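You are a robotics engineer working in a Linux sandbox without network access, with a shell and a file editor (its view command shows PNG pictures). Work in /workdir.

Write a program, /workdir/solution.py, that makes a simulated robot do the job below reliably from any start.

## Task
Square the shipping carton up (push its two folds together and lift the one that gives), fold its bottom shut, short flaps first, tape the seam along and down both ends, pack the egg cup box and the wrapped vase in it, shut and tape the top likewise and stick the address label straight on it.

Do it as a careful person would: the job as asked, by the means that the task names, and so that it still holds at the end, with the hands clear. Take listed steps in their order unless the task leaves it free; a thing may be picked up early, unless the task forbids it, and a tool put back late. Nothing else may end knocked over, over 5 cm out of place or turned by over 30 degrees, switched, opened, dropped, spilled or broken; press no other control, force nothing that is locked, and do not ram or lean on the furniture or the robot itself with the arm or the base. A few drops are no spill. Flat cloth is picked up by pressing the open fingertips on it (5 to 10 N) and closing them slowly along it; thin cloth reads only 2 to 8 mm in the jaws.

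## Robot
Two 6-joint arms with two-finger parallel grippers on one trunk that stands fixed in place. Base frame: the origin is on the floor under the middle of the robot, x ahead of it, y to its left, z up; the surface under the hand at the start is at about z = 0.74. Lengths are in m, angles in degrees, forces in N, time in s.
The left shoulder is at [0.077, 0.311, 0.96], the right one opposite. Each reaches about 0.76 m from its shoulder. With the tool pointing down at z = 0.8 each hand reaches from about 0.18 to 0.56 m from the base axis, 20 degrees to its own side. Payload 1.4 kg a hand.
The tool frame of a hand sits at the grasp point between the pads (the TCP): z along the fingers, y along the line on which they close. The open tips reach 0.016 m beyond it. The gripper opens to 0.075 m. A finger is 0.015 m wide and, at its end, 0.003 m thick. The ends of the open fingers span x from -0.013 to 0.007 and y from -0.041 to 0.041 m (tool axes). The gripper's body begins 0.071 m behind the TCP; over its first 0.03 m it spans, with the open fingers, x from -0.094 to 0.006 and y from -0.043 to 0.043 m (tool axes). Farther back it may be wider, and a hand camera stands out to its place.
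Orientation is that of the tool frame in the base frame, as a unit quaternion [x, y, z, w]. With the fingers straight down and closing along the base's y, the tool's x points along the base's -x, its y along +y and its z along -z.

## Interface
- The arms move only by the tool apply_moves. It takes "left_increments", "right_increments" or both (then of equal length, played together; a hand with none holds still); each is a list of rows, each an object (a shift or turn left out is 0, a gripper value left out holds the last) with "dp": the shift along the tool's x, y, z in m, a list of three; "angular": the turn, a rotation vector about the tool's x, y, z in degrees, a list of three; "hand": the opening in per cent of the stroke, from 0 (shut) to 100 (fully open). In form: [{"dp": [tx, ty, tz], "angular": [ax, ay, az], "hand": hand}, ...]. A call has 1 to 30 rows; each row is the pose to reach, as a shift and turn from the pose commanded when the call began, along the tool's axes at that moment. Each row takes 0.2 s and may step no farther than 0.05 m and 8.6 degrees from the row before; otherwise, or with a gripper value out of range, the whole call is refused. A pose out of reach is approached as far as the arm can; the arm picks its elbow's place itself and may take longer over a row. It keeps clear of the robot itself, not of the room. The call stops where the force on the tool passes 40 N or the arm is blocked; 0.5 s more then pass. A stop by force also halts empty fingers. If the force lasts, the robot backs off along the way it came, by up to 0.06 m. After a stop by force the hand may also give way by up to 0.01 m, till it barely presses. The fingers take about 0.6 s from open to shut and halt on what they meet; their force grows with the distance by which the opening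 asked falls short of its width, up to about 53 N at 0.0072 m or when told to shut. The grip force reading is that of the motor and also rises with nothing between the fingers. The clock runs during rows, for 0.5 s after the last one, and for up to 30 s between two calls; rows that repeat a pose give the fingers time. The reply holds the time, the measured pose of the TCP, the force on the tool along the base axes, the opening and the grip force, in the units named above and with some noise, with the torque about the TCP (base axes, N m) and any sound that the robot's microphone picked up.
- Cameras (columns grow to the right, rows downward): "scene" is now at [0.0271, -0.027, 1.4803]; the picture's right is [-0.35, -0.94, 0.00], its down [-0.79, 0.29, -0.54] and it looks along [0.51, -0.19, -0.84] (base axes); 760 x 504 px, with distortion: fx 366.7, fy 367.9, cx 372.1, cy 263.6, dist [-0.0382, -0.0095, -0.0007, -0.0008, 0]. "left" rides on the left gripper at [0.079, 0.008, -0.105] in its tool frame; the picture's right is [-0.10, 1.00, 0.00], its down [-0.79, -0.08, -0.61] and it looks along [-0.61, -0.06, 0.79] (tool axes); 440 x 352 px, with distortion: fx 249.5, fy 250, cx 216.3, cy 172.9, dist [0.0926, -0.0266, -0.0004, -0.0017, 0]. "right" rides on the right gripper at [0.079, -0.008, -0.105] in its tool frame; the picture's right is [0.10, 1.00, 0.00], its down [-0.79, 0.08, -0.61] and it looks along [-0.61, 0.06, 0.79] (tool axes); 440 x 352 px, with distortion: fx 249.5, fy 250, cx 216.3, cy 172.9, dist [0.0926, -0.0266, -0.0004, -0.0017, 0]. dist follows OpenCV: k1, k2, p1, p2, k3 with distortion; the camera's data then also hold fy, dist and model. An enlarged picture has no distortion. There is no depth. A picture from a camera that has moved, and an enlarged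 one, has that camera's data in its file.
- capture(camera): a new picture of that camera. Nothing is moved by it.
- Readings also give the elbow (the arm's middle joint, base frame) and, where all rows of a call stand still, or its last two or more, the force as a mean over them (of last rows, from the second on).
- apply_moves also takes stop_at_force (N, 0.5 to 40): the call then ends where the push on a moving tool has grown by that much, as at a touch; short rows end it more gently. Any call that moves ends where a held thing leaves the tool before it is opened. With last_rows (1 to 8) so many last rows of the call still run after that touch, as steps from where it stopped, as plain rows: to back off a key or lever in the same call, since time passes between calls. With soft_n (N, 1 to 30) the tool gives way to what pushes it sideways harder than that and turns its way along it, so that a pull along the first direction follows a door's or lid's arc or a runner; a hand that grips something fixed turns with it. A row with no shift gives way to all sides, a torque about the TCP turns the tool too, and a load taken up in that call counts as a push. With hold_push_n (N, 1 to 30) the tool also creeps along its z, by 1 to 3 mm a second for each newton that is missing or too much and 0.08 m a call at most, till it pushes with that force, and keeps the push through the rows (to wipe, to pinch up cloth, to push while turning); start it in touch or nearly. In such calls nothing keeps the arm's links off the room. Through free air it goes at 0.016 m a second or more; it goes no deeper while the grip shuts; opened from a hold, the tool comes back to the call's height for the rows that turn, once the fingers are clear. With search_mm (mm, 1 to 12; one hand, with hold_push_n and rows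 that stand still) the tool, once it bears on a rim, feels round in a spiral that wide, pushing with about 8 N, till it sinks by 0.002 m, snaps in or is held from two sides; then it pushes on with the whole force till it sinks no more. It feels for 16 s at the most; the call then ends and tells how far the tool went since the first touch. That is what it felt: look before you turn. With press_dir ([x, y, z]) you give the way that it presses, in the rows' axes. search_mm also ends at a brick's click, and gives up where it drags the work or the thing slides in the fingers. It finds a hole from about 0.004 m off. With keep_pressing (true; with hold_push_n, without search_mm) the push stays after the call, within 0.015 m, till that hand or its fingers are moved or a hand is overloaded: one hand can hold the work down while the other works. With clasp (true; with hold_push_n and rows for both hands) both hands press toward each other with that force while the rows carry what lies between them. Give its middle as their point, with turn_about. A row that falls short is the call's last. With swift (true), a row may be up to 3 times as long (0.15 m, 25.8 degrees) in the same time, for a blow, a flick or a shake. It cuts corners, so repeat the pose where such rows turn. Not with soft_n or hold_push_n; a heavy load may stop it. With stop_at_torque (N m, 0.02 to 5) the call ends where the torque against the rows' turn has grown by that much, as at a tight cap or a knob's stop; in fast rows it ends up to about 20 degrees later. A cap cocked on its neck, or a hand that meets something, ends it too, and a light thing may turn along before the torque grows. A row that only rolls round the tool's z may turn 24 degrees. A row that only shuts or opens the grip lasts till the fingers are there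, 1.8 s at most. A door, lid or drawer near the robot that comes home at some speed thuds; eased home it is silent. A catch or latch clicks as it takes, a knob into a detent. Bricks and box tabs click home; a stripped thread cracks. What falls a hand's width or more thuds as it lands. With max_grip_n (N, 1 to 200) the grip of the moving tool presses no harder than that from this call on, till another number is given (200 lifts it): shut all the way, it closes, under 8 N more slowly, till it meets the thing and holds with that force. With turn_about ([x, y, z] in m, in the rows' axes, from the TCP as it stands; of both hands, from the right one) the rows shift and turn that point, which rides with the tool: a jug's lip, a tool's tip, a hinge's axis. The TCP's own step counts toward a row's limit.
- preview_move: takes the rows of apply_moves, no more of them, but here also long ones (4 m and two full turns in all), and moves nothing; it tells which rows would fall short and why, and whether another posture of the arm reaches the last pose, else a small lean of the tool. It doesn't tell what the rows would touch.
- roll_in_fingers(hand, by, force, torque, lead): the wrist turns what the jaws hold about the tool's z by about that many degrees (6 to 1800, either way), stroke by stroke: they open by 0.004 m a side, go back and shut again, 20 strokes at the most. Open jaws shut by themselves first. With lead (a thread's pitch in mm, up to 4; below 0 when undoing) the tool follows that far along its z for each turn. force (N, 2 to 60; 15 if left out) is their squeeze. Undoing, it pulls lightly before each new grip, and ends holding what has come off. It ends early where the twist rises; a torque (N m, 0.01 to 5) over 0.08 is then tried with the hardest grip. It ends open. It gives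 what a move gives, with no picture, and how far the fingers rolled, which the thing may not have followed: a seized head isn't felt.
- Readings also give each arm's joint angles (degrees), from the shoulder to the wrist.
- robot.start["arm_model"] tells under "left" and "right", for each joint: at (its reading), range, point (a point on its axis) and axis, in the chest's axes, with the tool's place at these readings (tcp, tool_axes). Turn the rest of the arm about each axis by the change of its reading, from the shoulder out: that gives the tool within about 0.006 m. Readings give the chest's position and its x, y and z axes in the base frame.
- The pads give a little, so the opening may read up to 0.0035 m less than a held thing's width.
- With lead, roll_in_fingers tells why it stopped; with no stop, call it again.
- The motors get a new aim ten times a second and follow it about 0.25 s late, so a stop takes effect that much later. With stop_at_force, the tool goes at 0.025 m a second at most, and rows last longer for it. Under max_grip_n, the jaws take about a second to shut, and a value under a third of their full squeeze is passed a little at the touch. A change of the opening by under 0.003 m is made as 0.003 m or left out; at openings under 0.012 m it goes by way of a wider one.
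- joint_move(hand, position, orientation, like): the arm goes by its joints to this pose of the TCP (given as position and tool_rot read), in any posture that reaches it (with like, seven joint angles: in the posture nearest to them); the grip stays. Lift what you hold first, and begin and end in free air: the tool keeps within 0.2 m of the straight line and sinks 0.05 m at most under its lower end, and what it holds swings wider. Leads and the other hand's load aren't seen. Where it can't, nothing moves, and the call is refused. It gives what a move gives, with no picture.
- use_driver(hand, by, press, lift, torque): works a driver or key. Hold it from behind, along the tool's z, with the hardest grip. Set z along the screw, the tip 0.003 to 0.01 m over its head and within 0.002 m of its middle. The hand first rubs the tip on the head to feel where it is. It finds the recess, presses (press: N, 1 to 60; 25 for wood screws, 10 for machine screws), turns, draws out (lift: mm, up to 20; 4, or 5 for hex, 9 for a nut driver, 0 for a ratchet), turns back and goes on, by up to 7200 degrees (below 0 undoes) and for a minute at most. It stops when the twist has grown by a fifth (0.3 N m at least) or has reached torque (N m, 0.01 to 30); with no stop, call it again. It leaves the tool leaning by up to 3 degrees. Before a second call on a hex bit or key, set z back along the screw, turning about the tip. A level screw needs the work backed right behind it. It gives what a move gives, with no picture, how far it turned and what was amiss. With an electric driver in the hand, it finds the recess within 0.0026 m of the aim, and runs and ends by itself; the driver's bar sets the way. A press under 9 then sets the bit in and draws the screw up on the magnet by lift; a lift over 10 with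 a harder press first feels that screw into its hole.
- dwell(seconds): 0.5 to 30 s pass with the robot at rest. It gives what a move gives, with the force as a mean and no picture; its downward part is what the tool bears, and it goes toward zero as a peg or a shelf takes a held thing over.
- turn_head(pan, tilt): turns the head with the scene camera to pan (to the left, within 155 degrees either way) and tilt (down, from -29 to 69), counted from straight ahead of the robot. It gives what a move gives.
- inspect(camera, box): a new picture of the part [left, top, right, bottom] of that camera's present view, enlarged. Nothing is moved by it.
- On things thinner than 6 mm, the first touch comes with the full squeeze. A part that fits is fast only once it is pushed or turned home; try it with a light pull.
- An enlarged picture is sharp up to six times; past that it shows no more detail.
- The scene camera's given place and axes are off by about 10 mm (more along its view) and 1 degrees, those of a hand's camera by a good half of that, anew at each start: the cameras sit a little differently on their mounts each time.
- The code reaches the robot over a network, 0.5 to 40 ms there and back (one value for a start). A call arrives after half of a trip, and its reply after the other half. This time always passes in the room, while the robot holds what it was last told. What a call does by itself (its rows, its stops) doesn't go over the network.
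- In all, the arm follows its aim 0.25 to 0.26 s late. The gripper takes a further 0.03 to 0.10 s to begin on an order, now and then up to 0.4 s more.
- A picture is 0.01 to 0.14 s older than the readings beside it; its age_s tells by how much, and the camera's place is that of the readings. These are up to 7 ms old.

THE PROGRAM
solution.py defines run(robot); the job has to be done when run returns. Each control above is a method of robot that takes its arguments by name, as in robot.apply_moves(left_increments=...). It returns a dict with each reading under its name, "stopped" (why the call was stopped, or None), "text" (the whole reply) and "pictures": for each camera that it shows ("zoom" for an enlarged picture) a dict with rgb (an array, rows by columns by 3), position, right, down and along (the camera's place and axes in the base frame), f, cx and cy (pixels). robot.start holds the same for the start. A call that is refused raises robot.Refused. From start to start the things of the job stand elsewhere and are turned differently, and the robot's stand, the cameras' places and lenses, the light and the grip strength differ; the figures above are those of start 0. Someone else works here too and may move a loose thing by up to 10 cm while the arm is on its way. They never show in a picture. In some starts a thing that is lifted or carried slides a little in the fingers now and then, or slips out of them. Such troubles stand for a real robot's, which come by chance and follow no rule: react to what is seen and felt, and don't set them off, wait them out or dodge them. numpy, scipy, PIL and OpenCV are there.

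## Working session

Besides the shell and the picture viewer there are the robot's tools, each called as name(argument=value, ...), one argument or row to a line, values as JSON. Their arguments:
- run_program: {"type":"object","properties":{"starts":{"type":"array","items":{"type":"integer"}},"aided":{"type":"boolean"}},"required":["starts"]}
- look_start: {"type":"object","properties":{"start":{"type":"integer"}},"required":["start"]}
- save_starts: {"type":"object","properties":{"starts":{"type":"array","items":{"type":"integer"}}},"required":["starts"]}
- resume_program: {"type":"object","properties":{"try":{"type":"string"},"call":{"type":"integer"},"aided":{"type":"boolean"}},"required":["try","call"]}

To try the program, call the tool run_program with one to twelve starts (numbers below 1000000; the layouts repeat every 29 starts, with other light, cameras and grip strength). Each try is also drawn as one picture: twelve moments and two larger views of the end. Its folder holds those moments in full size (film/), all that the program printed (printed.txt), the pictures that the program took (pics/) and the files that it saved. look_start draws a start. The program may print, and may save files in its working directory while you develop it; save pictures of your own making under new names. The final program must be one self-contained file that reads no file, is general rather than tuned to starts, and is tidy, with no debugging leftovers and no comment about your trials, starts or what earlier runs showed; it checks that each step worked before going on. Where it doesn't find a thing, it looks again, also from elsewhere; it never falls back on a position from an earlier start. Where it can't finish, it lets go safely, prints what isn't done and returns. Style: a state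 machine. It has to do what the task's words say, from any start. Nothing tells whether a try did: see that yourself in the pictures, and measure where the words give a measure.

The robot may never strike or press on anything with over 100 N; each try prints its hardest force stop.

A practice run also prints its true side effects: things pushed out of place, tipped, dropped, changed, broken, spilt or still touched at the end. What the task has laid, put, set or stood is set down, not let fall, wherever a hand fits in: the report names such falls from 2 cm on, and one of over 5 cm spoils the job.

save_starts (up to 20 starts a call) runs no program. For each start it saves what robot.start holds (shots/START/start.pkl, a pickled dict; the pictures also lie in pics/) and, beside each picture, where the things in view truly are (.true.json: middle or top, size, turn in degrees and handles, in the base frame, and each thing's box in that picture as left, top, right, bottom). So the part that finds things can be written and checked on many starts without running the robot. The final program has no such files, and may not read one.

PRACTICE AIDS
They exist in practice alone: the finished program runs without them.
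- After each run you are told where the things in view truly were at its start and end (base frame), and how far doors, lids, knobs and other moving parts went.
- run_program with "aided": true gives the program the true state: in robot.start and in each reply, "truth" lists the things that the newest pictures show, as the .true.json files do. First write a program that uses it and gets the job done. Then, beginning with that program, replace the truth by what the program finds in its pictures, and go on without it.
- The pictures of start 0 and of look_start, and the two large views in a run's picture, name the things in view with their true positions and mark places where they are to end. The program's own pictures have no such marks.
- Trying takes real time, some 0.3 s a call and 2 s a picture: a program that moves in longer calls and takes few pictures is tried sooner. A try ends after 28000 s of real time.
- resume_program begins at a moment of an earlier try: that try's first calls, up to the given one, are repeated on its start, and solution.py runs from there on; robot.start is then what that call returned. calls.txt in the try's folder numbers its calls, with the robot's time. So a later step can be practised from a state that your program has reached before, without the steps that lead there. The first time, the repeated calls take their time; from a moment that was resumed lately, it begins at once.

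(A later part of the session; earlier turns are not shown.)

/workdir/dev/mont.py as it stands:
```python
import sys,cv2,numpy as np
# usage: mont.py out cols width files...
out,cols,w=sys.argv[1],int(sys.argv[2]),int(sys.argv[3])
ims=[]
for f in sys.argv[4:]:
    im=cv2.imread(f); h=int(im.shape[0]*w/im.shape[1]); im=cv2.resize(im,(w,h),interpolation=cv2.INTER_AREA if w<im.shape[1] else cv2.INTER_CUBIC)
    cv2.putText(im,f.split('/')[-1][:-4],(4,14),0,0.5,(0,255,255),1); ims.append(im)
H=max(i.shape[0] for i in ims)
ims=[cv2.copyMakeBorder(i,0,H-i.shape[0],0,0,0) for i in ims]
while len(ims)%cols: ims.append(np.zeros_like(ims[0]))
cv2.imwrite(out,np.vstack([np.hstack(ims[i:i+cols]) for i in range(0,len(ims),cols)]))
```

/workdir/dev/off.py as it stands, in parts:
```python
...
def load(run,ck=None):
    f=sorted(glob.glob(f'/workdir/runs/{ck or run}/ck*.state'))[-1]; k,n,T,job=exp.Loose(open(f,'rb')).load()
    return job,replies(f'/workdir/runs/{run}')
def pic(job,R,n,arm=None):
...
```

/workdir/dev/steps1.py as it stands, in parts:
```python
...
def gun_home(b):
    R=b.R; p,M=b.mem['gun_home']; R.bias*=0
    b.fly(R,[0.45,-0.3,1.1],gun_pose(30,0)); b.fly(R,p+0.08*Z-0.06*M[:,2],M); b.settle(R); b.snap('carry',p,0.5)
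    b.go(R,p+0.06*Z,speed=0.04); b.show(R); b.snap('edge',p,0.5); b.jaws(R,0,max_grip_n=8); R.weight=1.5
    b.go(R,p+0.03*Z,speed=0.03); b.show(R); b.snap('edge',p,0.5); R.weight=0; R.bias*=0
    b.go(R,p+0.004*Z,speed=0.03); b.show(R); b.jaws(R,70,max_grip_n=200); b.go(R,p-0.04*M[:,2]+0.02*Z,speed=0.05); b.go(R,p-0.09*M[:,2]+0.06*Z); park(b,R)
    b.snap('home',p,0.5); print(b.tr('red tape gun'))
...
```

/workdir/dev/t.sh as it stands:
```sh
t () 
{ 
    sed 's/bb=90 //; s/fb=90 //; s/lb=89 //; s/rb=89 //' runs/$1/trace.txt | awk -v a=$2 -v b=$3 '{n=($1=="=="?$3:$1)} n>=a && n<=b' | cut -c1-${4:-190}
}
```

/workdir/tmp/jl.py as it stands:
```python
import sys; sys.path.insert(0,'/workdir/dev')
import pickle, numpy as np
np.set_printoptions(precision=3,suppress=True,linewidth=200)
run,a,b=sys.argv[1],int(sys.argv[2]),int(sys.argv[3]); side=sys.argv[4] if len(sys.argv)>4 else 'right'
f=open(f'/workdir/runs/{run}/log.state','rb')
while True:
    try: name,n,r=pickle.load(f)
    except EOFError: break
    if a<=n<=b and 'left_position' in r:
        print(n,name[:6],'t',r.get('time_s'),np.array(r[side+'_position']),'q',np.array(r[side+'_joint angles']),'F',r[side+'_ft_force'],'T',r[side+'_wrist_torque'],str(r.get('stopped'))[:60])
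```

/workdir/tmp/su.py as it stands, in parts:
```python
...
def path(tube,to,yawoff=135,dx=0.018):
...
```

```bash
cd /workdir; . dev/t.sh; t 138_start2912 516 612 230 | grep -v "swivel" | cut -c1-200 | tail -75
```

```text
== FETCH2 516
517 fetch:2543 | l [0.328,0.361,1.001] d[-2,1,1] r0 F[0,0,-2] w0.0
518 find_box ([0.434, 0.144], 13) skew -1 flaps [1.0, 0.0, -0.0, -0.0] err [-1.0, 2.0] -0.6 lw=90 front [0.451, 0.071, 0.795] -167/90
521 take_hold:1373 | l [0.402,0.477,0.861] d[-3,0,-3] r1 F[-3,-2,-2] w75.1
522 take_hold:1374 | l [0.405,0.479,0.884] d[1,2,4] r1 F[-2,-1,0] w75.1
523 take_hold:1374 | l [0.405,0.477,0.879] d[0,0,-1] r0 F[0,-1,1] w75.1
524 item_under ([0.42, 0.49], 39) wrapped vase err [-3.0, -0.0] -1.5
525 take_hold:1387 | l [0.42,0.491,0.796] d[0,1,-3] r0 F[-1,0,0] w75.1
526 take_hold:1389 | l [0.42,0.49,0.757] d[0,0,3] r1 F[1,0,0] w75.1
527 take_hold:1392 | l [0.421,0.49,0.756] d[0,0,2] r1 F[0,0,0] w59.9
528 take_hold:1394 | l [0.42,0.49,0.772] d[0,0,2] r1 F[0,0,2] w45.7
529 lift:1402 | l [0.404,0.478,0.861] d[-1,1,-3] r0 F[0,0,-3] w45.7
== PACK2 531
532 find_box ([0.435, 0.144], 13) skew -1 flaps [2.0, 0.0, -0.0, -0.0] err [-0.0, 2.0] -0.5 lw=90 front [0.451, 0.071, 0.795] -167/90
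533 lay_in:1452 | l [0.432,0.139,0.99] d[-2,-5,-6] r1 F[-1,1,-3] w45.7
534 lay_in:1453 | l [0.436,0.148,0.992] d[1,4,-4] r1 F[0,0,-2] w45.7
535 lay_in:1453 | l [0.435,0.145,0.995] d[0,2,-1] r1 F[-1,1,-3] w45.7
536 lay_in:1456 | l [0.439,0.133,0.927] d[2,-1,6] r1 F[0,-1,0] w45.7
537 lay_in:1456 | l [0.441,0.117,0.864] d[-1,1,3] r1 F[-2,1,-3] w45.7
538 lay_in:1456 | l [0.443,0.111,0.833] d[1,0,2] r1 F[0,0,-1] w45.7
539 lay_in:1456 | l [0.443,0.109,0.806] d[0,1,0] r1 F[0,0,-1] w45.7
540 lay_in:1456 | l [0.444,0.106,0.785] d[1,-2,4] r0 F[0,0,2] w45.7
541 lay_in:1462 | l [0.444,0.108,0.782] d[2,-4,1] r1 F[2,0,1] w56.9
542 lay_in:1464 | l [0.44,0.109,0.825] d[-2,-2,-6] r1 F[0,-1,-1] w56.9
543 lay_in:1468 | l [0.434,0.14,0.969] d[-1,-3,-2] r1 F[1,0,-1] w56.9
== FETCH2 545
546 fetch:2543 | l [0.328,0.362,1.001] d[-2,2,1] r2 F[0,1,2] w56.9
547 find_box ([0.437, 0.135], 12) skew -1 flaps [2.0, 0.0, -1.0, -0.0] err [-1.0, 2.0] -0.6 lw=90 front [0.453, 0.063, 0.795] -167/90
550 take_hold:1373 | l [0.29,0.569,0.868] d[-3,0,-3] r0 F[-2,-2,-1] w74.9
551 take_hold:1374 | l [0.291,0.568,0.887] d[-2,0,0] r1 F[-1,0,0] w74.9
552 item_under ([0.31, 0.58], 40) egg cup box err [-3.0, 1.0] -1.3
553 take_hold:1387 | l [0.308,0.582,0.807] d[-1,2,1] r1 F[-1,-1,1] w74.9
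554 take_hold:1389 | l [0.312,0.582,0.763] d[3,1,2] r0 F[1,0,0] w74.9
555 take_hold:1392 | l [0.314,0.583,0.762] d[5,2,1] r1 F[0,0,1] w67.9
556 take_hold:1393 | l [0.308,0.578,0.775] d[-1,-2,-2] r0 F[0,0,0] w67.9
557 take_hold:1394 | l [0.308,0.578,0.775] d[-1,-3,-2] r0 F[0,0,1] w53.3
558 lift:1402 | l [0.295,0.564,0.868] d[2,-4,-3] r1 F[0,-1,-3] w53.3
== PACK2 560
561 find_box ([0.437, 0.135], 12) skew -1 flaps [2.0, 0.0, -1.0, -0.0] err [-1.0, 2.0] -0.6 lw=90 front [0.453, 0.063, 0.795] -167/90
562 lay_in:1452 | l [0.431,0.127,0.993] d[-6,-8,-4] r2 F[-2,0,-3] w53.3
563 lay_in:1453 | l [0.436,0.141,0.994] d[-1,6,-3] r2 F[-3,1,-2] w53.3
564 lay_in:1453 | l [0.437,0.137,0.997] d[-1,2,0] r0 F[-2,2,-3] w53.3
565 lay_in:1456 | l [0.439,0.142,0.927] d[3,-1,5] r1 F[1,0,-1] w53.3
566 lay_in:1456 | l [0.432,0.16,0.861] d[0,1,-1] r0 F[-3,1,-2] w53.3
567 lay_in:1456 | l [0.434,0.162,0.834] d[3,-2,2] r1 F[0,0,0] w53.3
568 lay_in:1456 | l [0.432,0.165,0.809] d[1,-2,2] r1 F[-1,-1,0] w53.3
569 lay_in:1456 | l [0.432,0.167,0.794] d[2,0,4] r0 F[1,-1,3] w53.3
570 lay_in:1462 | l [0.433,0.165,0.792] d[2,1,2] r0 F[-3,0,0] w64.3
571 lay_in:1464 | l [0.428,0.167,0.825] d[-3,3,-7] r1 F[0,-1,-2] w64.1
572 lay_in:1468 | l [0.438,0.135,0.969] d[1,-1,-3] r1 F[1,-1,1] w64.3
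== FETCH2 574
575 fetch:2543 | l [0.327,0.361,1.001] d[-3,1,1] r2 F[0,0,0] w64.3
576 find_box ([0.436, 0.144], 14) skew -1 flaps [3.0, -0.0, -1.0, -1.0] err [-1.0, 2.0] -0.8 lw=90 front [0.453, 0.072, 0.795] -166/90
== FOLD_SHORT2 580
581 find_box ([0.436, 0.144], 14) skew -1 flaps [3.0, -0.0, -1.0, -1.0] err [-1.0, 2.0] -0.8 lw=90 front [0.453, 0.072, 0.795] -166/90
593 find_box ([0.411, 0.008], -89) skew -1 flaps [-0.0, -2.0, 1.0, -1.0] err [-1.0, 2.0] -0.8 lw=90 front [0.341, 0.005, 0.795] 91/90
594 fold_short_flaps:1668 | l [0.402,0.164,0.929] d[-4,2,-6] r2 F[-2,1,-1] w0.0 | r [0.415,-0.149,0.93] d[-3,-3,-5] r1 F[-1,0,0] w0.0
595 fold_short_flaps:1669 | l [0.399,0.135,0.887] d[-7,3,-8] r2 F[1,0,1] w0.0 | r [0.411,-0.119,0.888] d[-6,-3,-7] r2 F[0,-1,2] w0.0
596 fold_short_flaps:1670 | l [0.406,0.141,0.911] d[4,-1,3] r1 F[1,1,0] w0.0 | r [0.416,-0.126,0.908] d[3,0,1] r1 F[2,0,0] w0.0
597 fold_short_flaps:1670 | l [0.404,0.142,0.909] d[2,0,2] r1 F[1,0,0] w0.0 | r [0.415,-0.125,0.909] d[2,1,2] r1 F[2,0,0] w0.0
598 fold_short_flaps:1671 | l [0.407,0.114,0.895] d[1,2,0] r0 F[0,1,0] w0.0 | r [0.416,-0.099,0.897] d[-1,-3,2] r1 F[-2,-1,1] w0.0
599 fold_short_flaps:1672 | l [0.406,0.107,0.893] d[0,3,-2] r1 F[-2,4,0] w0.0 | r [0.418,-0.091,0.894] d[2,-3,-1] r1 F[-1,-4,0] w0.0
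600 fold_short_flaps:1672 | l [0.407,0.102,0.891] d[1,6,-3] r1 F[-2,5,0] w0.0 | r [0.414,-0.084,0.894] d[-2,-3,0] r1 F[-2,-4,1] w0.0
601 fold_short_flaps:1672 | l [0.406,0.089,0.891] d[-1,0,0] r0 F[-1,6,2] w0.0 | r [0.414,-0.074,0.891] d[-3,-1,0] r1 F[-2,-5,1] w0.0
602 fold_short_flaps:1672 | l [0.406,0.078,0.884] d[-1,-1,-1] r0 F[-2,4,2] w0.0 | r [0.414,-0.062,0.884] d[-3,1,-1] r1 F[-2,-5,2] w0.0
603 fold_short_flaps:1672 | l [0.406,0.072,0.877] d[-1,1,1] r0 F[-1,4,3] w0.0 | r [0.414,-0.054,0.876] d[-3,1,0] r0 F[-3,-4,4] w0.0
604 fold_short_flaps:1672 | l [0.406,0.065,0.865] d[-1,0,0] r0 F[-2,3,4] w0.0 | r [0.414,-0.048,0.865] d[-2,2,0] r1 F[-3,-3,4] w0.0
605 fold_short_flaps:1672 | l [0.406,0.062,0.853] d[-1,0,-1] r0 F[-2,3,4] w0.0 | r [0.414,-0.044,0.852] d[-2,3,-2] r0 F[-4,-2,4] w0.0
606 fold_short_flaps:1672 | l [0.407,0.062,0.844] d[0,-2,2] r0 F[-2,1,4] w0.0 | r [0.415,-0.045,0.843] d[-1,3,1] r0 F[-4,-2,4] w0.0
607 fold_short_flaps:1672 | l [0.408,0.061,0.832] d[1,-5,1] r1 F[0,-1,4] w0.0 | r [0.423,-0.05,0.835] d[7,1,4] r2 F[1,0,4] w0.0
608 fold_short_flaps:1672 | l [0.407,0.07,0.821] d[0,-3,0] r0 F[-1,-2,4] w0.0 | r [0.424,-0.056,0.826] d[7,2,5] r2 F[0,2,4] w0.0
609 fold_short_flaps:1672 | l [0.412,0.074,0.816] d[5,-7,3] r2 F[0,-5,4] w0.0 | r [0.42,-0.064,0.815] d[4,2,2] r1 F[0,3,4] w0.0
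610 fold_short_flaps:1672 | l [0.411,0.076,0.816] d[4,-6,3] r2 F[0,-5,5] w0.0 | r [0.421,-0.063,0.815] d[5,4,2] r1 F[1,4,4] w0.0
612 fold_short_flaps:1679 | l [0.408,0.134,0.955] d[2,2,-1] r1 F[0,-1,-2] w0.0 | r [0.418,-0.116,0.955] d[1,1,-1] r1 F[0,1,-1] w0.0
```

```bash
cd /workdir; cat dev/off.py; ls dev; sed -n 95,181p dev/src/40_vision.py
```

```text
"offline: rebuild the Picture of a call of a run"
import sys,glob,pickle; sys.path.insert(0,'/workdir/dev')
from prog import *
from harness import *
import exp
def load(run,ck=None):
    f=sorted(glob.glob(f'/workdir/runs/{ck or run}/ck*.state'))[-1]; k,n,T,job=exp.Loose(open(f,'rb')).load()
    return job,replies(f'/workdir/runs/{run}')
def pic(job,R,n,arm=None):
    for name,m,r in R:
        if m<=n and 'left_position' in r:
            for a in job.rig.arms: a.read(r)
        if m==n: shot=r['pictures']['zoom']
    arm=arm and getattr(job.rig,arm); cam=arm.name if arm else 'scene'
    p=Picture(shot,table_grey(shot['rgb']) if arm else (job.eyes.greys['scene'] if hasattr(job.eyes,'greys') else job.eyes.grey),arm); p.place(job.eyes.mounts[cam]); p.rgb=shot['rgb']
    if not arm: p.hide(l for a in job.rig.arms for l in a.links())
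    return p
def show(p,score,shape=None,to='/workdir/tmp/c.png'):
    a=p.rgb[:,:,::-1].copy(); b=cv2.cvtColor(((score+1)*127).astype(np.uint8),cv2.COLOR_GRAY2BGR)
    if shape is not None:
        c,_=cv2.findContours(p.outline(shape),cv2.RETR_EXTERNAL,cv2.CHAIN_APPROX_NONE)
        for i in(a,b): cv2.drawContours(i,c,-1,(0,255,0),1)
    im=np.hstack([a,b])
    if to: cv2.imwrite(to,im)
    return im
def surveyed(run):
    "job after a replayed survey"
    import os
    f=f'/workdir/tmp/sv_{run}.pkl'
    if not os.path.exists(f):
        job=Job(Replay(f'/workdir/runs/{run}')); job.step(); job.rig.robot=None; pickle.dump(job,open(f,'wb'))
    return pickle.load(open(f,'rb')),replies(f'/workdir/runs/{run}')
__pycache__
build.sh
caltest.py
cfg.json
clear.py
comp.py
d.sh
drag.py
dry.py
drytest.py
ed.py
exp.py
gainbench.py
gunbench.py
guns.py
harness.py
itembench.py
kin.py
labelbench.py
layouts.py
legs.py
lib.py
lib_old.py
margins.py
mkbench.py
mont.py
ms.sh
off.py
overviews.py
pics.py
prog.py
record.py
s_block.py
src
steps0.py
steps1.py
steps2.py
steps3.py
stiff.py
stub.py
t.sh
unused.py
vis.py
x_body.py
x_gun.py
x_gun2.py
x_pop.py

    def borrow(self, matrix, mask):
        """A mask from another picture taken at the same place, as it lies in this one."""
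        mapping = self.matrix @ np.linalg.inv(matrix)
        return cv2.warpPerspective(mask.astype(np.uint8), mapping, self.shape[::-1]) > 0

    def coloured(self, colour):
        """From 1 where the colour surely is to -1 where it surely is not; 0 where unseen."""
        off = np.abs(wrap(self.hue - colour.hue))
        score = ramp(np.minimum.reduce([3 - 3 * off / colour.hue_range,
                                        2 * self.saturation / colour.saturation - 2,
                                        5 * self.value / colour.value - 5]))
        score[self.black() > 0] = -0.3
        score[self.hidden] = 0
        return score

    def black(self):
        return ramp(np.minimum((0.62 - self.value) / 0.1, (0.12 - self.saturation * self.value) / 0.04))

    def dazzled(self):
        """Where the glare is too wide to come from one of the small things."""
        radius = 0.03 * self.table_scale()
        core = cv2.distanceTransform(self.glare.astype(np.uint8), cv2.DIST_L2, 3) > radius
        return self.glare & (cv2.distanceTransform((~core).astype(np.uint8), cv2.DIST_L2, 3) < 1.5 * radius)

    def white(self):
        score = ramp(np.minimum((self.value - 1.24) / 0.1, (0.2 - self.saturation) / 0.08))
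        score[self.glare] = np.maximum(score[self.glare], 0.5)
        score[self.hidden | self.dazzled()] = 0
        return score

    def blobs(self, mask, z):
        """The patches of a mask as rectangles on the level z."""
        outlines, _ = cv2.findContours(mask.astype(np.uint8), cv2.RETR_EXTERNAL, cv2.CHAIN_APPROX_NONE)
        for outline in (outline for outline in outlines if len(outline) > 20):
            points = self.on_plane(outline[:, 0], z)[:, :2].astype(np.float32)
            centre, sides, yaw = cv2.minAreaRect(points)
            yield Blob(at_height(centre, z), yaw + 90 * (sides[1] > sides[0]), max(sides), min(sides))

    def fit(self, score, shape, start, spread, prior=20):
        """The values for which shape(*values) best covers the score map.

        A value that is one spread from its start costs as much as `prior` square millimetres
        of mismatch.  Also tells how well the shape is filled and how much colour lies round it.
        """
        start, spread = np.asarray(start, float), np.asarray(spread, float)
        scale = self.scale(np.vstack(shape(*start)).mean(0)) / 1000

        def cost(steps):
            covered = self.outline(shape(*(start + steps * spread)))
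            return prior * steps @ steps - np.vdot(score, covered.astype(np.float32)) / scale ** 2

        steps = np.zeros(len(start))
        for size in (1.0, -0.4, 0.15):
            simplex = steps + size * np.vstack([np.zeros(len(start)), np.eye(len(start))])
            steps = minimize(cost, steps, method="Nelder-Mead", options={
                "initial_simplex": simplex, "xatol": 0.02, "fatol": 3, "maxfev": 70 * len(start)}).x
        values = start + steps * spread
        inside = self.outline(shape(*values))
        around = cv2.dilate(inside, disc(12 * scale + 2)) > cv2.dilate(inside, disc(3 * scale + 1))
        seen = score != 0
        return Fit(values, *((score[part] > 0).sum() / max((seen & part).sum(), 0.3 * part.sum(), 1)
                             for part in (inside > 0, around)))


def finger_offset(picture, arm):
    """By how many pixels the shut fingertips lie off their read place, or None if not seen."""
    def wedge(margin):
        return [[arm.at([x, y, z]) for z, xs, half in ((0.016 + margin, (-0.0035, 0.003), 0.003),
                                                       (-0.006, (-0.019, 0.004), 0.008))
                 for x in (xs[0] - margin, xs[1] + margin) for y in (-half - margin, half + margin)]]

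    finger, surround = picture.outline(wedge(0)), picture.outline(wedge(0.005))
    behind = picture.outline([[arm.at([x, y, z]) for x in (-0.03, 0.012) for y in (-0.015, 0.015)
                               for z in (-0.006, -0.02)]])
    rim = surround * (1 - finger) * (1 - behind)
    left, top, width, height = cv2.boundingRect(surround)
    if not rim.any():
        return None
    pattern = (finger / finger.sum() - rim / rim.sum())[top:top + height, left:left + width]
    match = cv2.matchTemplate(picture.black(), pattern.astype(np.float32), cv2.TM_CCORR)
    near = cv2.circle(np.zeros(match.shape, np.uint8), (left, top),
                      int((0.02 if picture.arm else 0.05) * picture.scale(arm.at(TIP))), 1, -1)
    _, best, _, place = cv2.minMaxLoc(match, near)
    return np.subtract(place, (left, top)) if best > 1.3 else None
```

```bash
cd /workdir; . dev/t.sh; cat runs/138_start2908/printed.txt | cut -c1-220 | head; t 138_start2908 272 360 200 | cut -c1-170; cat runs/138_start2906/printed.txt | cut -c1-220 | head -5
```

```text
Trouble while trying to move the wares out of the way: the move was stopped: stopped in row 5 (left hand): the held thing left the tool; the commanded pose is now the measured one.
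Trouble while trying to take the tape gun: the move was stopped: stopped in row 6 (right hand): the force on the tool passed its limit at 40 N (the readings are from after the stop); the commanded pose is now the measure
Trouble while trying to take the tape gun: the move was stopped: stopped in row 3 (right hand): the force on the tool passed its limit at 40 N (the readings are from after the stop); the commanded pose is now the measure
  ~ 430 heard: snap
  ~ 707 heard: snap, rip
  ~ 712 heard: snap, rip
  ~ 719 heard: snap
 SURVEY@0 CLEAR@39 CLEAR@61 CLEAR@83 CLEAR@105 DRAW_IN@114 OPEN_UP@131 SQUARE@153 SQUARE@179 STAND_UP@182 FOLD_SHORT@200 FOLD_LONG@224 REACH_GUN@260 REACH_GUN@273 REACH_GUN@286 TAKE_GUN@292 REACH_GUN@314 TAKE_GUN@320 REA
label [-7. 14. 55.] 2 []
== REACH_GUN 273
274 look_at_gun:2445 | r [0.209,-0.558,0.997] d[-1,2,-3] r1 F[0,2,-2] w0.0
276 measure_gun ([0.737, -0.277], -114) err [-5.0, 4.0] 0.0
276 find_gun ([0.737, -0.277], -114) err [-5.0, 4.0] 0.0
277 look_at_gun:2450 | r [0.33,-0.36,1.001] d[0,0,1] r1 F[1,-1,1] w0.0
278 draw_gun:1823 | r [0.719,-0.303,0.865] d[-7,3,-9] r2 F[-4,0,-1] w0.0
279 measure_gun ([0.741, -0.266], -117) err [-3.0, 15.0] -2.7
280 draw_gun:1825 | r [0.754,-0.307,0.82] d[0,-1,1] r1 F[-4,1,0] w0.0
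281 draw_gun:1827 | r [0.765,-0.309,0.793] d[-1,-2,-1] r1 F[-4,0,4] w0.0
282 draw_gun:1829 | r [0.727,-0.307,0.794] d[4,0,0] r1 F[4,-1,4] w0.0
283 draw_gun:1831 | r [0.691,-0.305,0.869] d[3,1,-5] r0 F[3,-1,0] w0.0
284 draw_gun:1832 | r [0.331,-0.359,1.003] d[1,1,3] r1 F[1,0,0] w0.0
== REACH_GUN 286
287 look_at_gun:2445 | r [0.208,-0.559,0.994] d[-2,1,-6] r1 F[-1,1,-1] w0.0
289 measure_gun ([0.705, -0.275], -115) err [-4.0, 4.0] 0.3
289 find_gun ([0.705, -0.275], -115) err [-4.0, 4.0] 0.3
290 look_at_gun:2450 | r [0.33,-0.36,1.001] d[0,0,1] r1 F[1,-1,1] w0.0
== TAKE_GUN 292
293 lift_gun:1922 | r [0.633,-0.347,0.829] d[-3,1,-2] r1 F[-3,0,-1] w74.9
294 measure_gun ([0.711, -0.271], -117) err [2.0, 8.0] -2.1
295 lift_gun:1924 | r [0.665,-0.362,0.773] d[2,-1,10] r1 F[-5,1,2] w74.9
296 lift_gun:1925 | r [0.689,-0.372,0.803] d[5,-1,7] r1 F[-4,1,3] w74.9
297 lift_gun:1925 | r [0.691,-0.374,0.802] d[7,-2,6] r2 F[1,0,6] w74.6
298 lift_gun:1925 | r [0.691,-0.373,0.802] d[6,-2,6] r2 F[0,-1,5] w74.6
299 lift_gun:1926 | r [0.67,-0.362,0.765] d[2,0,16] r0 F[-3,1,7] w74.6
300 lift_gun:1926 | r [0.67,-0.363,0.764] d[2,-1,15] r0 F[-2,2,13] w74.6
301 lift_gun:1926 | r [0.668,-0.363,0.76] d[-10,4,12] r2 F[-9,2,17] w74.9
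302 lift_gun:1926 | r [0.668,-0.363,0.759] d[-10,4,11] r3 F[-12,2,24] w74.9
303 lift_gun:1927 | r [0.665,-0.363,0.755] d[-21,8,13] r5 F[-13,5,25] w74.9
304 lift_gun:1928 | r [0.691,-0.369,0.743] d[0,0,0] r0 F[-2,-1,4] w47.8
305 recover:2306 | l [0.326,0.357,1.0] d[0,0,0] r0 F[0,-1,0] w0.0 | r [0.699,-0.374,0.767] d[0,0,0] r0 F[-2,0,2] w47.8
306 recover:2311 | r [0.704,-0.376,0.771] d[5,-2,5] r1 F[0,-1,1] w62.7
307 recover:2311 | l [0.316,0.36,1.036] d[1,0,0] r1 F[0,-1,-1] w0.0
308 recover:2311 | r [0.689,-0.373,0.795] d[-1,-1,-10] r1 F[4,-2,-1] w62.9
309 recover:2311 | r [0.68,-0.371,0.88] d[1,-1,-11] r1 F[1,-2,-1] w62.9
310 recover:2311 | l [0.33,0.36,0.999] d[0,0,-1] r1 F[0,1,0] w0.0 | r [0.329,-0.36,1.002] d[-1,0,2] r1 F[2,0,0] w62.9
== REACH_GUN 314
315 look_at_gun:2445 | r [0.209,-0.56,0.996] d[-1,0,-4] r1 F[-1,2,-1] w62.9
317 measure_gun ([0.705, -0.274], -115) err [-3.0, 4.0] 0.3
317 find_gun ([0.705, -0.274], -115) err [-3.0, 4.0] 0.3
318 look_at_gun:2450 | r [0.33,-0.36,1.002] d[0,0,2] r1 F[1,-1,1] w62.9
== TAKE_GUN 320
321 lift_gun:1922 | r [0.632,-0.349,0.83] d[-4,-2,-1] r1 F[-4,0,0] w74.9
322 measure_gun ([0.713, -0.272], -117) err [3.0, 7.0] -2.3
323 lift_gun:1924 | r [0.667,-0.359,0.773] d[4,1,10] r1 F[-3,1,3] w74.6
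324 lift_gun:1925 | r [0.69,-0.371,0.804] d[5,0,8] r2 F[-2,1,2] w74.6
325 lift_gun:1925 | r [0.69,-0.371,0.804] d[5,0,8] r1 F[-1,1,5] w74.6
326 lift_gun:1925 | r [0.69,-0.371,0.803] d[5,-1,7] r1 F[-1,1,5] w74.4
327 lift_gun:1926 | r [0.67,-0.363,0.765] d[2,-1,16] r0 F[-4,2,8] w74.6
328 lift_gun:1926 | r [0.67,-0.363,0.764] d[2,-1,15] r0 F[-2,2,15] w74.4
329 lift_gun:1926 | r [0.668,-0.363,0.76] d[-10,4,12] r2 F[-10,4,19] w74.6
330 lift_gun:1926 | r [0.669,-0.363,0.759] d[-9,4,11] r2 F[-14,4,24] w74.9
331 lift_gun:1927 | r [0.681,-0.365,0.737] d[-5,5,-5] r3 F[-13,0,17] w74.9
332 lift_gun:1928 | r [0.695,-0.371,0.745] d[0,0,0] r0 F[-3,0,5] w56.7
333 recover:2306 | l [0.331,0.36,0.997] d[0,0,0] r0 F[0,0,0] w0.0 | r [0.703,-0.377,0.769] d[0,0,1] r0 F[-2,0,3] w56.7
334 recover:2311 | r [0.708,-0.378,0.774] d[5,-1,5] r1 F[0,0,2] w71.8
335 recover:2311 | l [0.321,0.361,1.034] d[2,-1,0] r1 F[1,-1,-2] w0.0
336 recover:2311 | r [0.691,-0.375,0.794] d[-3,1,-12] r1 F[4,-1,-1] w71.8
337 recover:2311 | r [0.684,-0.372,0.881] d[0,1,-12] r1 F[-1,0,-2] w71.8
338 recover:2311 | l [0.33,0.361,0.999] d[0,1,-1] r1 F[0,0,0] w0.0 | r [0.329,-0.359,1.001] d[-1,1,1] r0 F[2,0,1] w71.8
== REACH_GUN 342
343 look_at_gun:2445 | r [0.209,-0.559,0.996] d[-1,1,-4] r1 F[-1,2,0] w71.8
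345 measure_gun ([0.705, -0.275], -115) err [-4.0, 4.0] 0.1
345 find_gun ([0.705, -0.275], -115) err [-4.0, 4.0] 0.1
346 look_at_gun:2450 | r [0.331,-0.36,1.002] d[1,0,2] r1 F[1,-1,1] w71.8
== TAKE_GUN 348
349 lift_gun:1922 | r [0.634,-0.348,0.829] d[-3,0,-2] r1 F[-4,0,0] w74.9
350 measure_gun ([0.712, -0.271], -117) err [2.0, 8.0] -1.9
351 lift_gun:1924 | r [0.666,-0.359,0.774] d[3,1,11] r1 F[-4,1,2] w74.9
352 lift_gun:1925 | r [0.69,-0.372,0.804] d[5,-1,8] r1 F[-3,1,4] w74.6
353 lift_gun:1925 | r [0.69,-0.372,0.803] d[5,-1,7] r1 F[2,0,6] w74.6
354 lift_gun:1925 | r [0.69,-0.373,0.802] d[5,-2,6] r1 F[3,-1,7] w74.4
355 lift_gun:1926 | r [0.67,-0.362,0.765] d[2,0,16] r1 F[-4,1,8] w74.6
356 lift_gun:1926 | r [0.67,-0.363,0.765] d[2,0,16] r1 F[-1,1,13] w74.4
357 lift_gun:1926 | r [0.668,-0.363,0.76] d[-10,4,12] r2 F[-9,3,18] w74.6
358 lift_gun:1926 | r [0.668,-0.363,0.759] d[-10,4,11] r3 F[-14,5,24] w74.9
359 lift_gun:1927 | r [0.666,-0.363,0.755] d[-20,8,13] r5 F[-13,6,26] w74.9
360 lift_gun:1928 | r [0.686,-0.369,0.737] d[0,2,-4] r3 F[-7,0,18] w41.6
Trouble while trying to take the tape gun: the move was stopped: stopped in row 3 (right hand): the force on the tool passed its limit at 40 N (the readings are from after the stop); the commanded pose is now the measure
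  ~ 366 heard: snap
Trouble while trying to pick up a ware: the fingers landed on the wrapped vase.
  ~ 630 heard: rip, snap, rip
  ~ 670 heard: snap, rip
```

```bash
cd /workdir; sed -n 1,185p dev/src/70_tape.py
```

```text
# ------------------------------------------------------------------------------- skills: taping

def lower_tip(width):
    return np.array([0, -width / 2, 0.016])


def at_handle(gun, tilt):
    """The open hand across the gun's handle, its lower fingertip down by the table.

    It leans a little toward the roll, which rises as the handle turns flat in the jaws.
    """
    point = gun.at(HeldGun.OUT, 0.016 + 0.014 * sin(tilt), 0.013 - 0.014 * cos(tilt))
    return Goal(point, frame(sin(tilt) * gun.ey - cos(tilt) * Z, x=-gun.ex) @ rot(Y, 3.5), OPEN,
                at=lower_tip(OPEN))


def handle_tilt(arm, gun):
    """The least tilt at which the hand reaches the handle, or None.

    Up to 35 degrees, the handle turns flat in the jaws when it is lifted.
    """
    for tilt in range(31, 36):
        goal = at_handle(gun, tilt)
        if arm.room(goal.point, goal.axes, goal.at) >= 5:
            return tilt
    return None


def check_gun(eyes, gun):
    """Make sure, with the camera of the hand above it, that the gun still lies there."""
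    seen = eyes.measure_gun(gun, eyes.picture(eyes.rig.right))
    if not seen or not seen.near(gun, 0.025, 10):
        raise GunMoved("the tape gun is no longer there")


def draw_gun(rig, eyes, gun, goal, seat, shift, press, pull):
    """Press a fingertip on the gun and draw it along; the gun follows once the tip has gone by `seat`."""
    arm, way = rig.right, unit(shift)
    slant = Z - heading(yaw_of(goal.point - arm.base)) / 2

    def tip(offset, up=0.0, pressing=0.0, pulling=0.0):
        push = pulling * pull * way - pressing * press * Z
        return {arm: Goal(goal.point + offset + up * slant, goal.axes, 0, push, TIP)}

    rig.fly(tip(0, 0.08))
    check_gun(eyes, gun)
    rig.move(tip(0, 0.025), speed=0.08)
    rig.settle(arm)
    rig.move(tip(0), tip(0, 0, 0.45), speed=0.04)
    end = seat + shift
    rig.move(tip(seat, 0, 0.85, 0.6), tip(seat + 0.1 * shift, 0, 1, 1), tip(end, 0, 1, 1),
             tip(end + 0.005 * way, 0, 0.45), speed=0.04)
    rig.move(tip(end), tip(end, 0.08), speed=0.08)
    rig.rest(arm)


def shove_gun(rig, eyes, gun, spot, shift):
    """Push on a spot on the gun's side with a fingertip."""
    arm, way = rig.right, unit(shift)

    def tip(*alongs, up=0.0, push=0.0):
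        return {arm: arm.first_in_reach([Goal(spot + along * way + up * Z, aim(yaw_of(spot - arm.base), pitch, 90),
                                              0, push * way, TIP)
                                         for along in alongs for pitch in range(60, 24, -5)], room=8)}

    rig.fly(tip(-0.04, up=0.09))
    check_gun(eyes, gun)
    rig.move(tip(-0.022), speed=0.08)
    rig.settle(arm)
    rig.move(tip(0), tip(0.005, push=1.5), tip(*np.linspace(norm(shift), 0, 6), push=1.5), speed=0.04)
    rig.move({arm: Goal(arm.aimed() - 0.02 * way)}, {arm: Goal(arm.aimed() - 0.05 * way + 0.09 * Z)}, speed=0.08)
    rig.rest(arm)


def gun_nearer(rig, eyes, gun, far):
    """Draw the gun nearer by its roll.

    A fingertip that gets no farther than the roll's knob would slip, so it is drawn aslant against the knob.
    """
    roll = Placed(*gun.point[:2], yaw_of(gun.point - rig.right.base))
    spots = (0.028, -0.03), (0.02, -0.03), (0.011, -0.024), (0.005, -0.024), (0, -0.024), (-0.004, -0.024)
    leans = [*((0, pitch) for pitch in range(50, 19, -5)), (-12, 22), (-12, 18)]
    goal = rig.right.first_in_reach([Goal(roll.at(*spot, Gun.TOP), aim(roll.yaw + turn, pitch, 90), at=TIP)
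                                     for spot in spots for turn, pitch in leans], room=2)
    aslant = (goal.point - roll.point) @ roll.ex < 0.015
    way = -heading(roll.yaw - 40 * aslant)
    draw_gun(rig, eyes, gun, goal, 0.011 * roll.ey if aslant else 0.008 * way, far * way, 7, 3.5)


def gun_farther(rig, eyes, gun, shift, turn):
    """Push the gun away by its roll; pushed off its middle, it turns a little as it goes."""
    roll = Placed(*gun.point[:2], yaw_of(shift))
    across = (gun.at(*Gun.WEIGHT) - roll.point) @ roll.ey + np.clip(0.006 - turn / 1500, -0.005, 0.025)
    spot = roll.at(-np.sqrt(Gun.RADIUS ** 2 - across ** 2), across, 0.04)
    shove_gun(rig, eyes, gun, spot, min(norm(shift), 0.07) * roll.ex)


def turn_gun(rig, eyes, gun, turn):
    """Turn the gun about its roll, pushing its handle or hooking it steeply; False if that is out of reach."""
    arm, turn = rig.right, np.clip(turn, -35, 35)
    if turn > 0:
        shove_gun(rig, eyes, gun, gun.at(0.13, 0.016, 0.021), np.radians(turn) * 0.11 * gun.ey)
        return True
    spot, way = gun.at(0.105, 0.041, 0.04), -heading(gun.yaw + 90 + turn / 2)
    for pitch in (60, 55, 50, 47):
        goal = Goal(spot, aim(yaw_of(spot - arm.base), pitch, 90), at=TIP)
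        if arm.room(goal.point, goal.axes, TIP) >= 4:
            draw_gun(rig, eyes, gun, goal, 0.003 * way, np.radians(-turn) * 0.11 * way, 3.5, 1.2)
            return True
    return False


def coax_gun(rig, eyes, gun, feeder):
    """Make one stroke that brings the gun's handle nearer to being within reach."""
    outward = heading(yaw_of(gun.point - rig.right.base))
    askew = wrap(yaw_of(outward) - 105 - gun.yaw)
    if not -9 < askew < 15 and turn_gun(rig, eyes, gun, askew):
        return
    for far in np.arange(0.02, 0.065, 0.01):
        short, beyond = (Gun(*(gun.point - (far + more) * outward)[:2], gun.yaw) for more in (-0.012, 0.01))
        if handle_tilt(rig.right, short) or feeder.gap(beyond) < 0.04:
            break
    gun_nearer(rig, eyes, gun, far)


def leave_handle(rig, gun):
    arm = rig.right
    point = np.maximum(arm.at(lower_tip(0.04)), (-1, -1, TABLE + 0.004))
    rig.move(*[{arm: Goal(point, width=width, at=lower_tip(width))} for width in (0.045, 0.055, 0.065, OPEN)],
             speed=0.03, max_grip_n=200)
    rig.move(*[{arm: Goal(arm.aimed() - back * gun.ey + up * Z)}
               for back, up in ((0.02, 0.012), (0.05, 0.085), (0.13, 0.18))], speed=0.1)
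    rig.rest(arm)


def lift_gun(rig, eyes, gun):
    """Take the gun by its handle; if that does not turn flat, set it down nearer, where less tilt will do."""
    arm, tilt = rig.right, handle_tilt(rig.right, gun)
    goal = at_handle(gun, tilt)

    def short_of(back, up):
        return {arm: Goal(goal.point - back * gun.ey + up * Z, goal.axes, OPEN, at=goal.at)}

    rig.fly({arm: Goal([0.5, -0.38, 0.98], aim(0, 45), OPEN)}, short_of(0.055, 0.09))
    check_gun(eyes, gun)
    rig.move(short_of(0.025, 0.022), speed=0.1)
    rig.settle(arm)
    rig.track(short_of(0.02, 0.008), short_of(0.009, 0.007), tries=2, within=0.003, speed=0.04)
    rig.move(short_of(0, 0.001), speed=0.03)
    rig.move(*[{arm: Goal(goal.point, width=width, push=-3 * Z, at=lower_tip(width))}
               for width in (0.066, 0.057, 0.048, 0.042)], speed=0.02)
    rig.jaws(arm, 0)
    if not 0.016 < arm.width < 0.048:
        leave_handle(rig, gun)
        raise Trouble("the fingers missed the tape gun's handle")
    start = arm.aimed()
    arm.relax()
    arm.carry(3.7, np.array([0.085, -0.018, 0.005]), Goal([0.46, -0.27, 1.15], aim(42, 0)))
    rig.go(arm, start + 0.07 * Z - 0.012 * gun.ey, speed=0.06)
    if arm.width > 0.03:
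        rig.go(arm, start + 0.004 * Z - 0.004 * (tilt - 31) * gun.ey, speed=0.04)
        arm.carry()
        leave_handle(rig, gun)
        raise Trouble("the tape gun's handle does not turn flat in the jaws")
    rig.go(arm, start + 0.15 * Z - 0.055 * gun.ey, speed=0.08)
    rig.rest(arm)


def on_edge(held, place, tilt, angle):
    """The pose of the hand, tilted by `tilt`, when the gun stands by `angle` on the edge of its roll."""
    handle = held.axes.T @ -held.origin + (0, Gun.RADIUS, Gun.MIDDLE)
    return (place.at(0, -Gun.RADIUS) + rot(place.ex, angle) @ rot(Z, place.yaw) @ handle,
            rot(place.ex, tilt) @ rot(Z, place.yaw) @ held.axes.T)


def laying_place(arm, held, wanted, feeder):
    """The place nearest to the wanted one where the gun can be laid clear of the feeder, and the tilt for it."""
    inward, options = -heading(yaw_of(wanted.point - arm.base)), []
    for far, turn in itertools.product(np.arange(-0.03, 0.2, 0.01), range(-45, 46, 5)):
        place = Gun(*(wanted.point + far * inward)[:2], wanted.yaw + turn)
        for tilt in range(31, 47, 3):
            point, axes = on_edge(held, place, tilt, 0)
            if arm.room(point + 0.02 * place.ey, axes) >= 6:
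                cramped = max(Gun.TOP * sin(tilt) + 0.015 - feeder.gap(place), 0)
                cost = abs(far) + abs(turn) / 800 + max(abs(turn) - 10, 0) / 150 + tilt / 2000 + 10 * cramped
```

```bash
cd /workdir; . dev/t.sh; t 138_start2906 240 282 200 | cut -c1-150; python3 dev/mont.py tmp/c.png 2 700 runs/138_start2908/pics/294_zoom.png runs/138_start2908/pics/289_zoom.png runs/138_start2908/pics/317_zoom.png runs/138_start2908/s291_REACH_GUN.png
```

```text
== REACH_GUN 240
241 look_at_gun:2445 | r [0.208,-0.562,0.996] d[-2,-2,-4] r1 F[0,2,0] w0.0
243 measure_gun ([0.652, -0.393], -107) err [-1.0, -1.0] 0.3
243 find_gun ([0.652, -0.393], -107) err [-1.0, -1.0] 0.3
244 look_at_gun:2450 | r [0.331,-0.36,1.003] d[1,0,3] r1 F[1,-1,1] w0.0
== TAKE_GUN 246
247 lift_gun:1922 | r [0.593,-0.477,0.829] d[-2,-2,-2] r1 F[-2,1,0] w74.5
248 measure_gun ([0.657, -0.391], -107) err [4.0, 1.0] 0.1
249 lift_gun:1924 | r [0.622,-0.487,0.764] d[-2,-4,1] r1 F[-4,0,0] w74.5
250 lift_gun:1925 | r [0.647,-0.495,0.798] d[1,-4,2] r1 F[0,0,0] w74.5
251 lift_gun:1925 | r [0.644,-0.488,0.793] d[-1,3,-4] r0 F[0,-1,1] w74.5
252 lift_gun:1925 | r [0.646,-0.49,0.795] d[0,1,-1] r0 F[-3,1,0] w74.5
253 lift_gun:1926 | r [0.629,-0.485,0.755] d[1,0,6] r0 F[-4,0,1] w74.5
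254 lift_gun:1926 | r [0.627,-0.484,0.748] d[-1,1,-1] r0 F[-2,1,1] w74.5
255 lift_gun:1926 | r [0.643,-0.49,0.754] d[4,-2,6] r1 F[-5,1,1] w74.5
256 lift_gun:1926 | r [0.64,-0.489,0.749] d[2,-1,1] r0 F[-4,1,1] w74.5
257 lift_gun:1927 | r [0.647,-0.491,0.742] d[-1,0,0] r0 F[-3,2,1] w74.7
258 lift_gun:1928 | r [0.662,-0.496,0.756] d[0,0,0] r0 F[-2,1,-1] w64.4
259 recover:2306 | l [0.326,0.359,0.999] d[0,0,0] r0 F[1,0,0] w0.0 | r [0.67,-0.5,0.781] d[0,0,0] r0 F[-2,1,1] w64.4
260 recover:2311 | r [0.671,-0.5,0.781] d[1,0,0] r0 F[-3,1,0] w74.5
261 recover:2311 | l [0.315,0.362,1.037] d[0,0,2] r1 F[0,0,0] w0.0
262 recover:2311 | r [0.66,-0.498,0.805] d[0,1,-12] r0 F[0,0,0] w74.5
263 recover:2311 | r [0.651,-0.494,0.894] d[2,2,-11] r1 F[0,0,-1] w74.5
264 recover:2311 | l [0.329,0.36,0.998] d[-1,0,-2] r1 F[0,0,1] w0.0 | r [0.335,-0.36,1.005] d[5,0,5] r1 F[1,-1,0] w74.5
== REACH_GUN 268
269 look_at_gun:2445 | r [0.211,-0.558,0.997] d[1,2,-3] r1 F[-1,1,-1] w74.5
271 measure_gun ([0.656, -0.395], -103) err [-1.0, -1.0] 0.2
271 find_gun ([0.656, -0.395], -103) err [-1.0, -1.0] 0.2
272 look_at_gun:2450 | r [0.329,-0.36,1.001] d[-1,0,1] r1 F[1,0,0] w74.5
273 draw_gun:1823 | r [0.631,-0.492,0.855] d[-3,2,-5] r1 F[-3,1,0] w0.0
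274 measure_gun ([0.662, -0.393], -103) err [5.0, 1.0] 0.1
275 draw_gun:1825 | r [0.658,-0.504,0.804] d[-2,-1,-1] r1 F[-3,1,0] w0.0
276 draw_gun:1827 | r [0.675,-0.51,0.787] d[3,-3,7] r1 F[-2,1,4] w0.0
277 draw_gun:1829 | r [0.655,-0.504,0.788] d[10,-7,8] r3 F[4,-1,2] w0.0
278 draw_gun:1831 | r [0.613,-0.489,0.857] d[1,-3,-3] r1 F[2,-2,0] w0.0
279 draw_gun:1832 | r [0.331,-0.361,1.001] d[1,-1,1] r1 F[1,-1,1] w0.0
== REACH_GUN 281
282 look_at_gun:2445 | r [0.21,-0.56,0.994] d[0,0,-6] r1 F[-1,1,-2] w0.0[ WARN:0@0.008] global loadsave.cpp:275 findDecoder imread_('runs/138_start2908/pics/294_zoom.png'): can't open/read file: check file path/integrity
Traceback (most recent call last):
  File "/workdir/dev/mont.py", line 6, in <module>
    im=cv2.imread(f); h=int(im.shape[0]*w/im.shape[1]); im=cv2.resize(im,(w,h),interpolation=cv2.INTER_AREA if w<im.shape[1] else cv2.INTER_CUBIC)
                            ^^^^^^^^
AttributeError: 'NoneType' object has no attribute 'shape'
```

View /workdir/tmp/c.png

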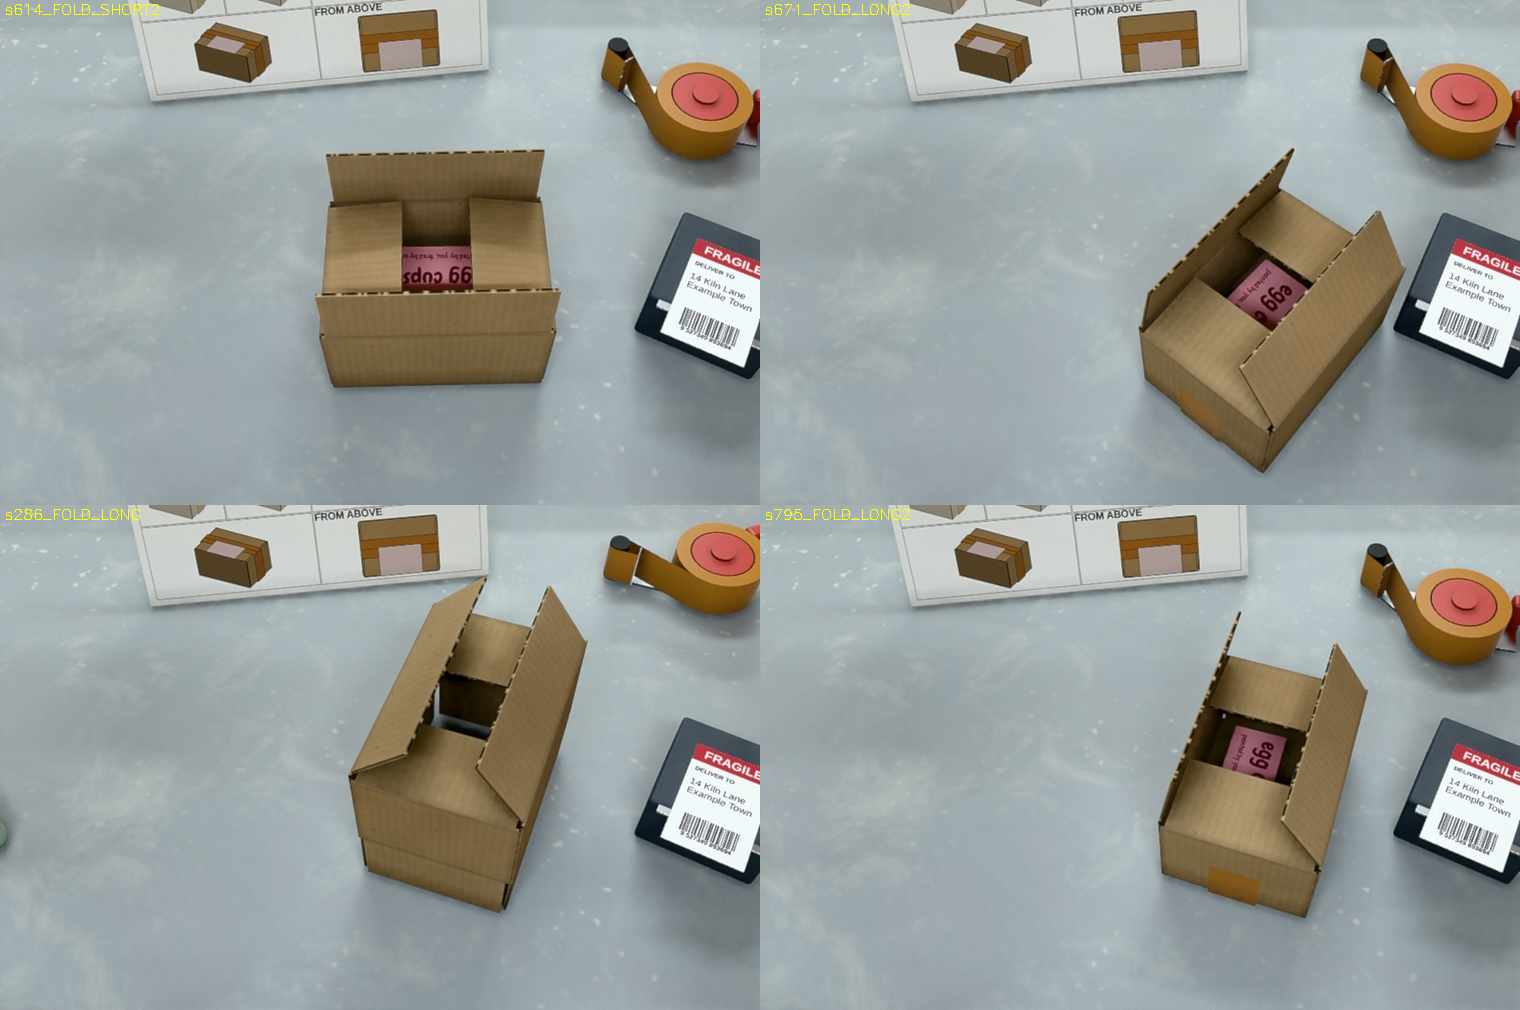

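```bash
cd /workdir; ls runs/138_start2908/ | grep -v "^ck\|^s[0-9]"; ls runs/138_start2908/film; python3 - <<'EOF'
import sys; sys.path.insert(0,'dev')
from off import *
job,R=load('138_start2908')
print(job.feeder.point, job.feeder.yaw, job.gun_home.point, job.gun_home.yaw)
for n in (294,289):
    p=pic(job,R,n,'right' if n==294 else None); cv2.imwrite(f'tmp/p{n}.png',p.rgb[:,:,::-1])
EOF
python3 tmp/jl.py 138_start2908 293 304 right; python3 dev/mont.py tmp/c.png 2 700 tmp/p294.png tmp/p289.png runs/138_start2908/s291_REACH_GUN.png runs/138_start2908/s313*.png
```

```text
calls.txt
far.png
film
film.png
log.state
pics
printed.txt
solution.py
texts.txt
trace.txt
00_0s.png
01_40s.png
02_79s.png
03_127s.png
04_179s.png
05_270s.png
06_389s.png
07_539s.png
08_706s.png
09_870s.png
10_1017s.png
11_1126s.png
[ 0.538 -0.333  0.74 ] -7.312841123866065 [ 0.742 -0.278  0.74 ] -112.75682447271087
293 apply_ t 423.9 [ 0.658 -0.361  0.865] q [ -9.   49.7   0.   68.9  30.3  93.4 104.8] F [-3.3, 0.3, -1.1] T [-0.02, -0.07, -0.02] None
295 apply_ t 425.3 [ 0.69  -0.377  0.809] q [ -9.9  62.2   0.   58.7  27.   93.4 105.5] F [-5.0, 1.0, 2.3] T [-0.09, 0.3, -0.11] None
296 apply_ t 426.0 [ 0.693 -0.376  0.806] q [ -9.9  63.4   0.   57.4  26.7  93.  104.5] F [-3.6, 0.8, 3.3] T [-0.08, 0.4, -0.03] None
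297 apply_ t 426.9 [ 0.695 -0.378  0.805] q [-10.2  63.4   0.   58.2  24.9  92.4 104.9] F [1.4, 0.1, 5.9] T [-0.18, 0.6, -0.04] None
298 apply_ t 427.6 [ 0.695 -0.377  0.805] q [-10.1  63.5   0.   58.1  25.1  92.6 105.1] F [0.4, -1.2, 5.0] T [-0.08, 0.47, 0.23] None
299 apply_ t 428.6 [ 0.695 -0.377  0.801] q [-10.   65.    0.   54.9  28.4  92.7 105.1] F [-2.9, 0.7, 7.2] T [-0.15, 0.7, 0.04] None
300 apply_ t 429.3 [ 0.695 -0.379  0.8  ] q [-10.2  65.1   0.   54.9  28.3  92.7 105.1] F [-1.8, 1.5, 12.9] T [-0.4, 1.29, -0.13] None
301 apply_ t 430.2 [ 0.695 -0.379  0.795] q [-10.2  68.1   0.   48.8  33.9  92.8 105.1] F [-9.0, 2.0, 17.3] T [-0.54, 1.62, -0.39] None
302 apply_ t 431.0 [ 0.695 -0.379  0.794] q [-10.2  68.9   0.   47.3  35.1  92.7 105. ] F [-12.1, 2.2, 23.7] T [-0.7, 2.14, -0.62] None
303 apply_ t 431.9 [ 0.694 -0.379  0.789] q [-10.2  72.3   0.   40.3  41.1  92.7 104.9] F [-13.1, 4.8, 24.8] T [-0.85, 2.2, -0.81] None
304 apply_ t 433.4 [ 0.703 -0.379  0.77 ] q [-10.8  72.3   0.   47.5  29.3  89.9 104.8] F [-2.1, -0.9, 4.3] T [-0.03, 0.15, 0.01] stopped in row 6 (right hand): the force on the tool passed 
```

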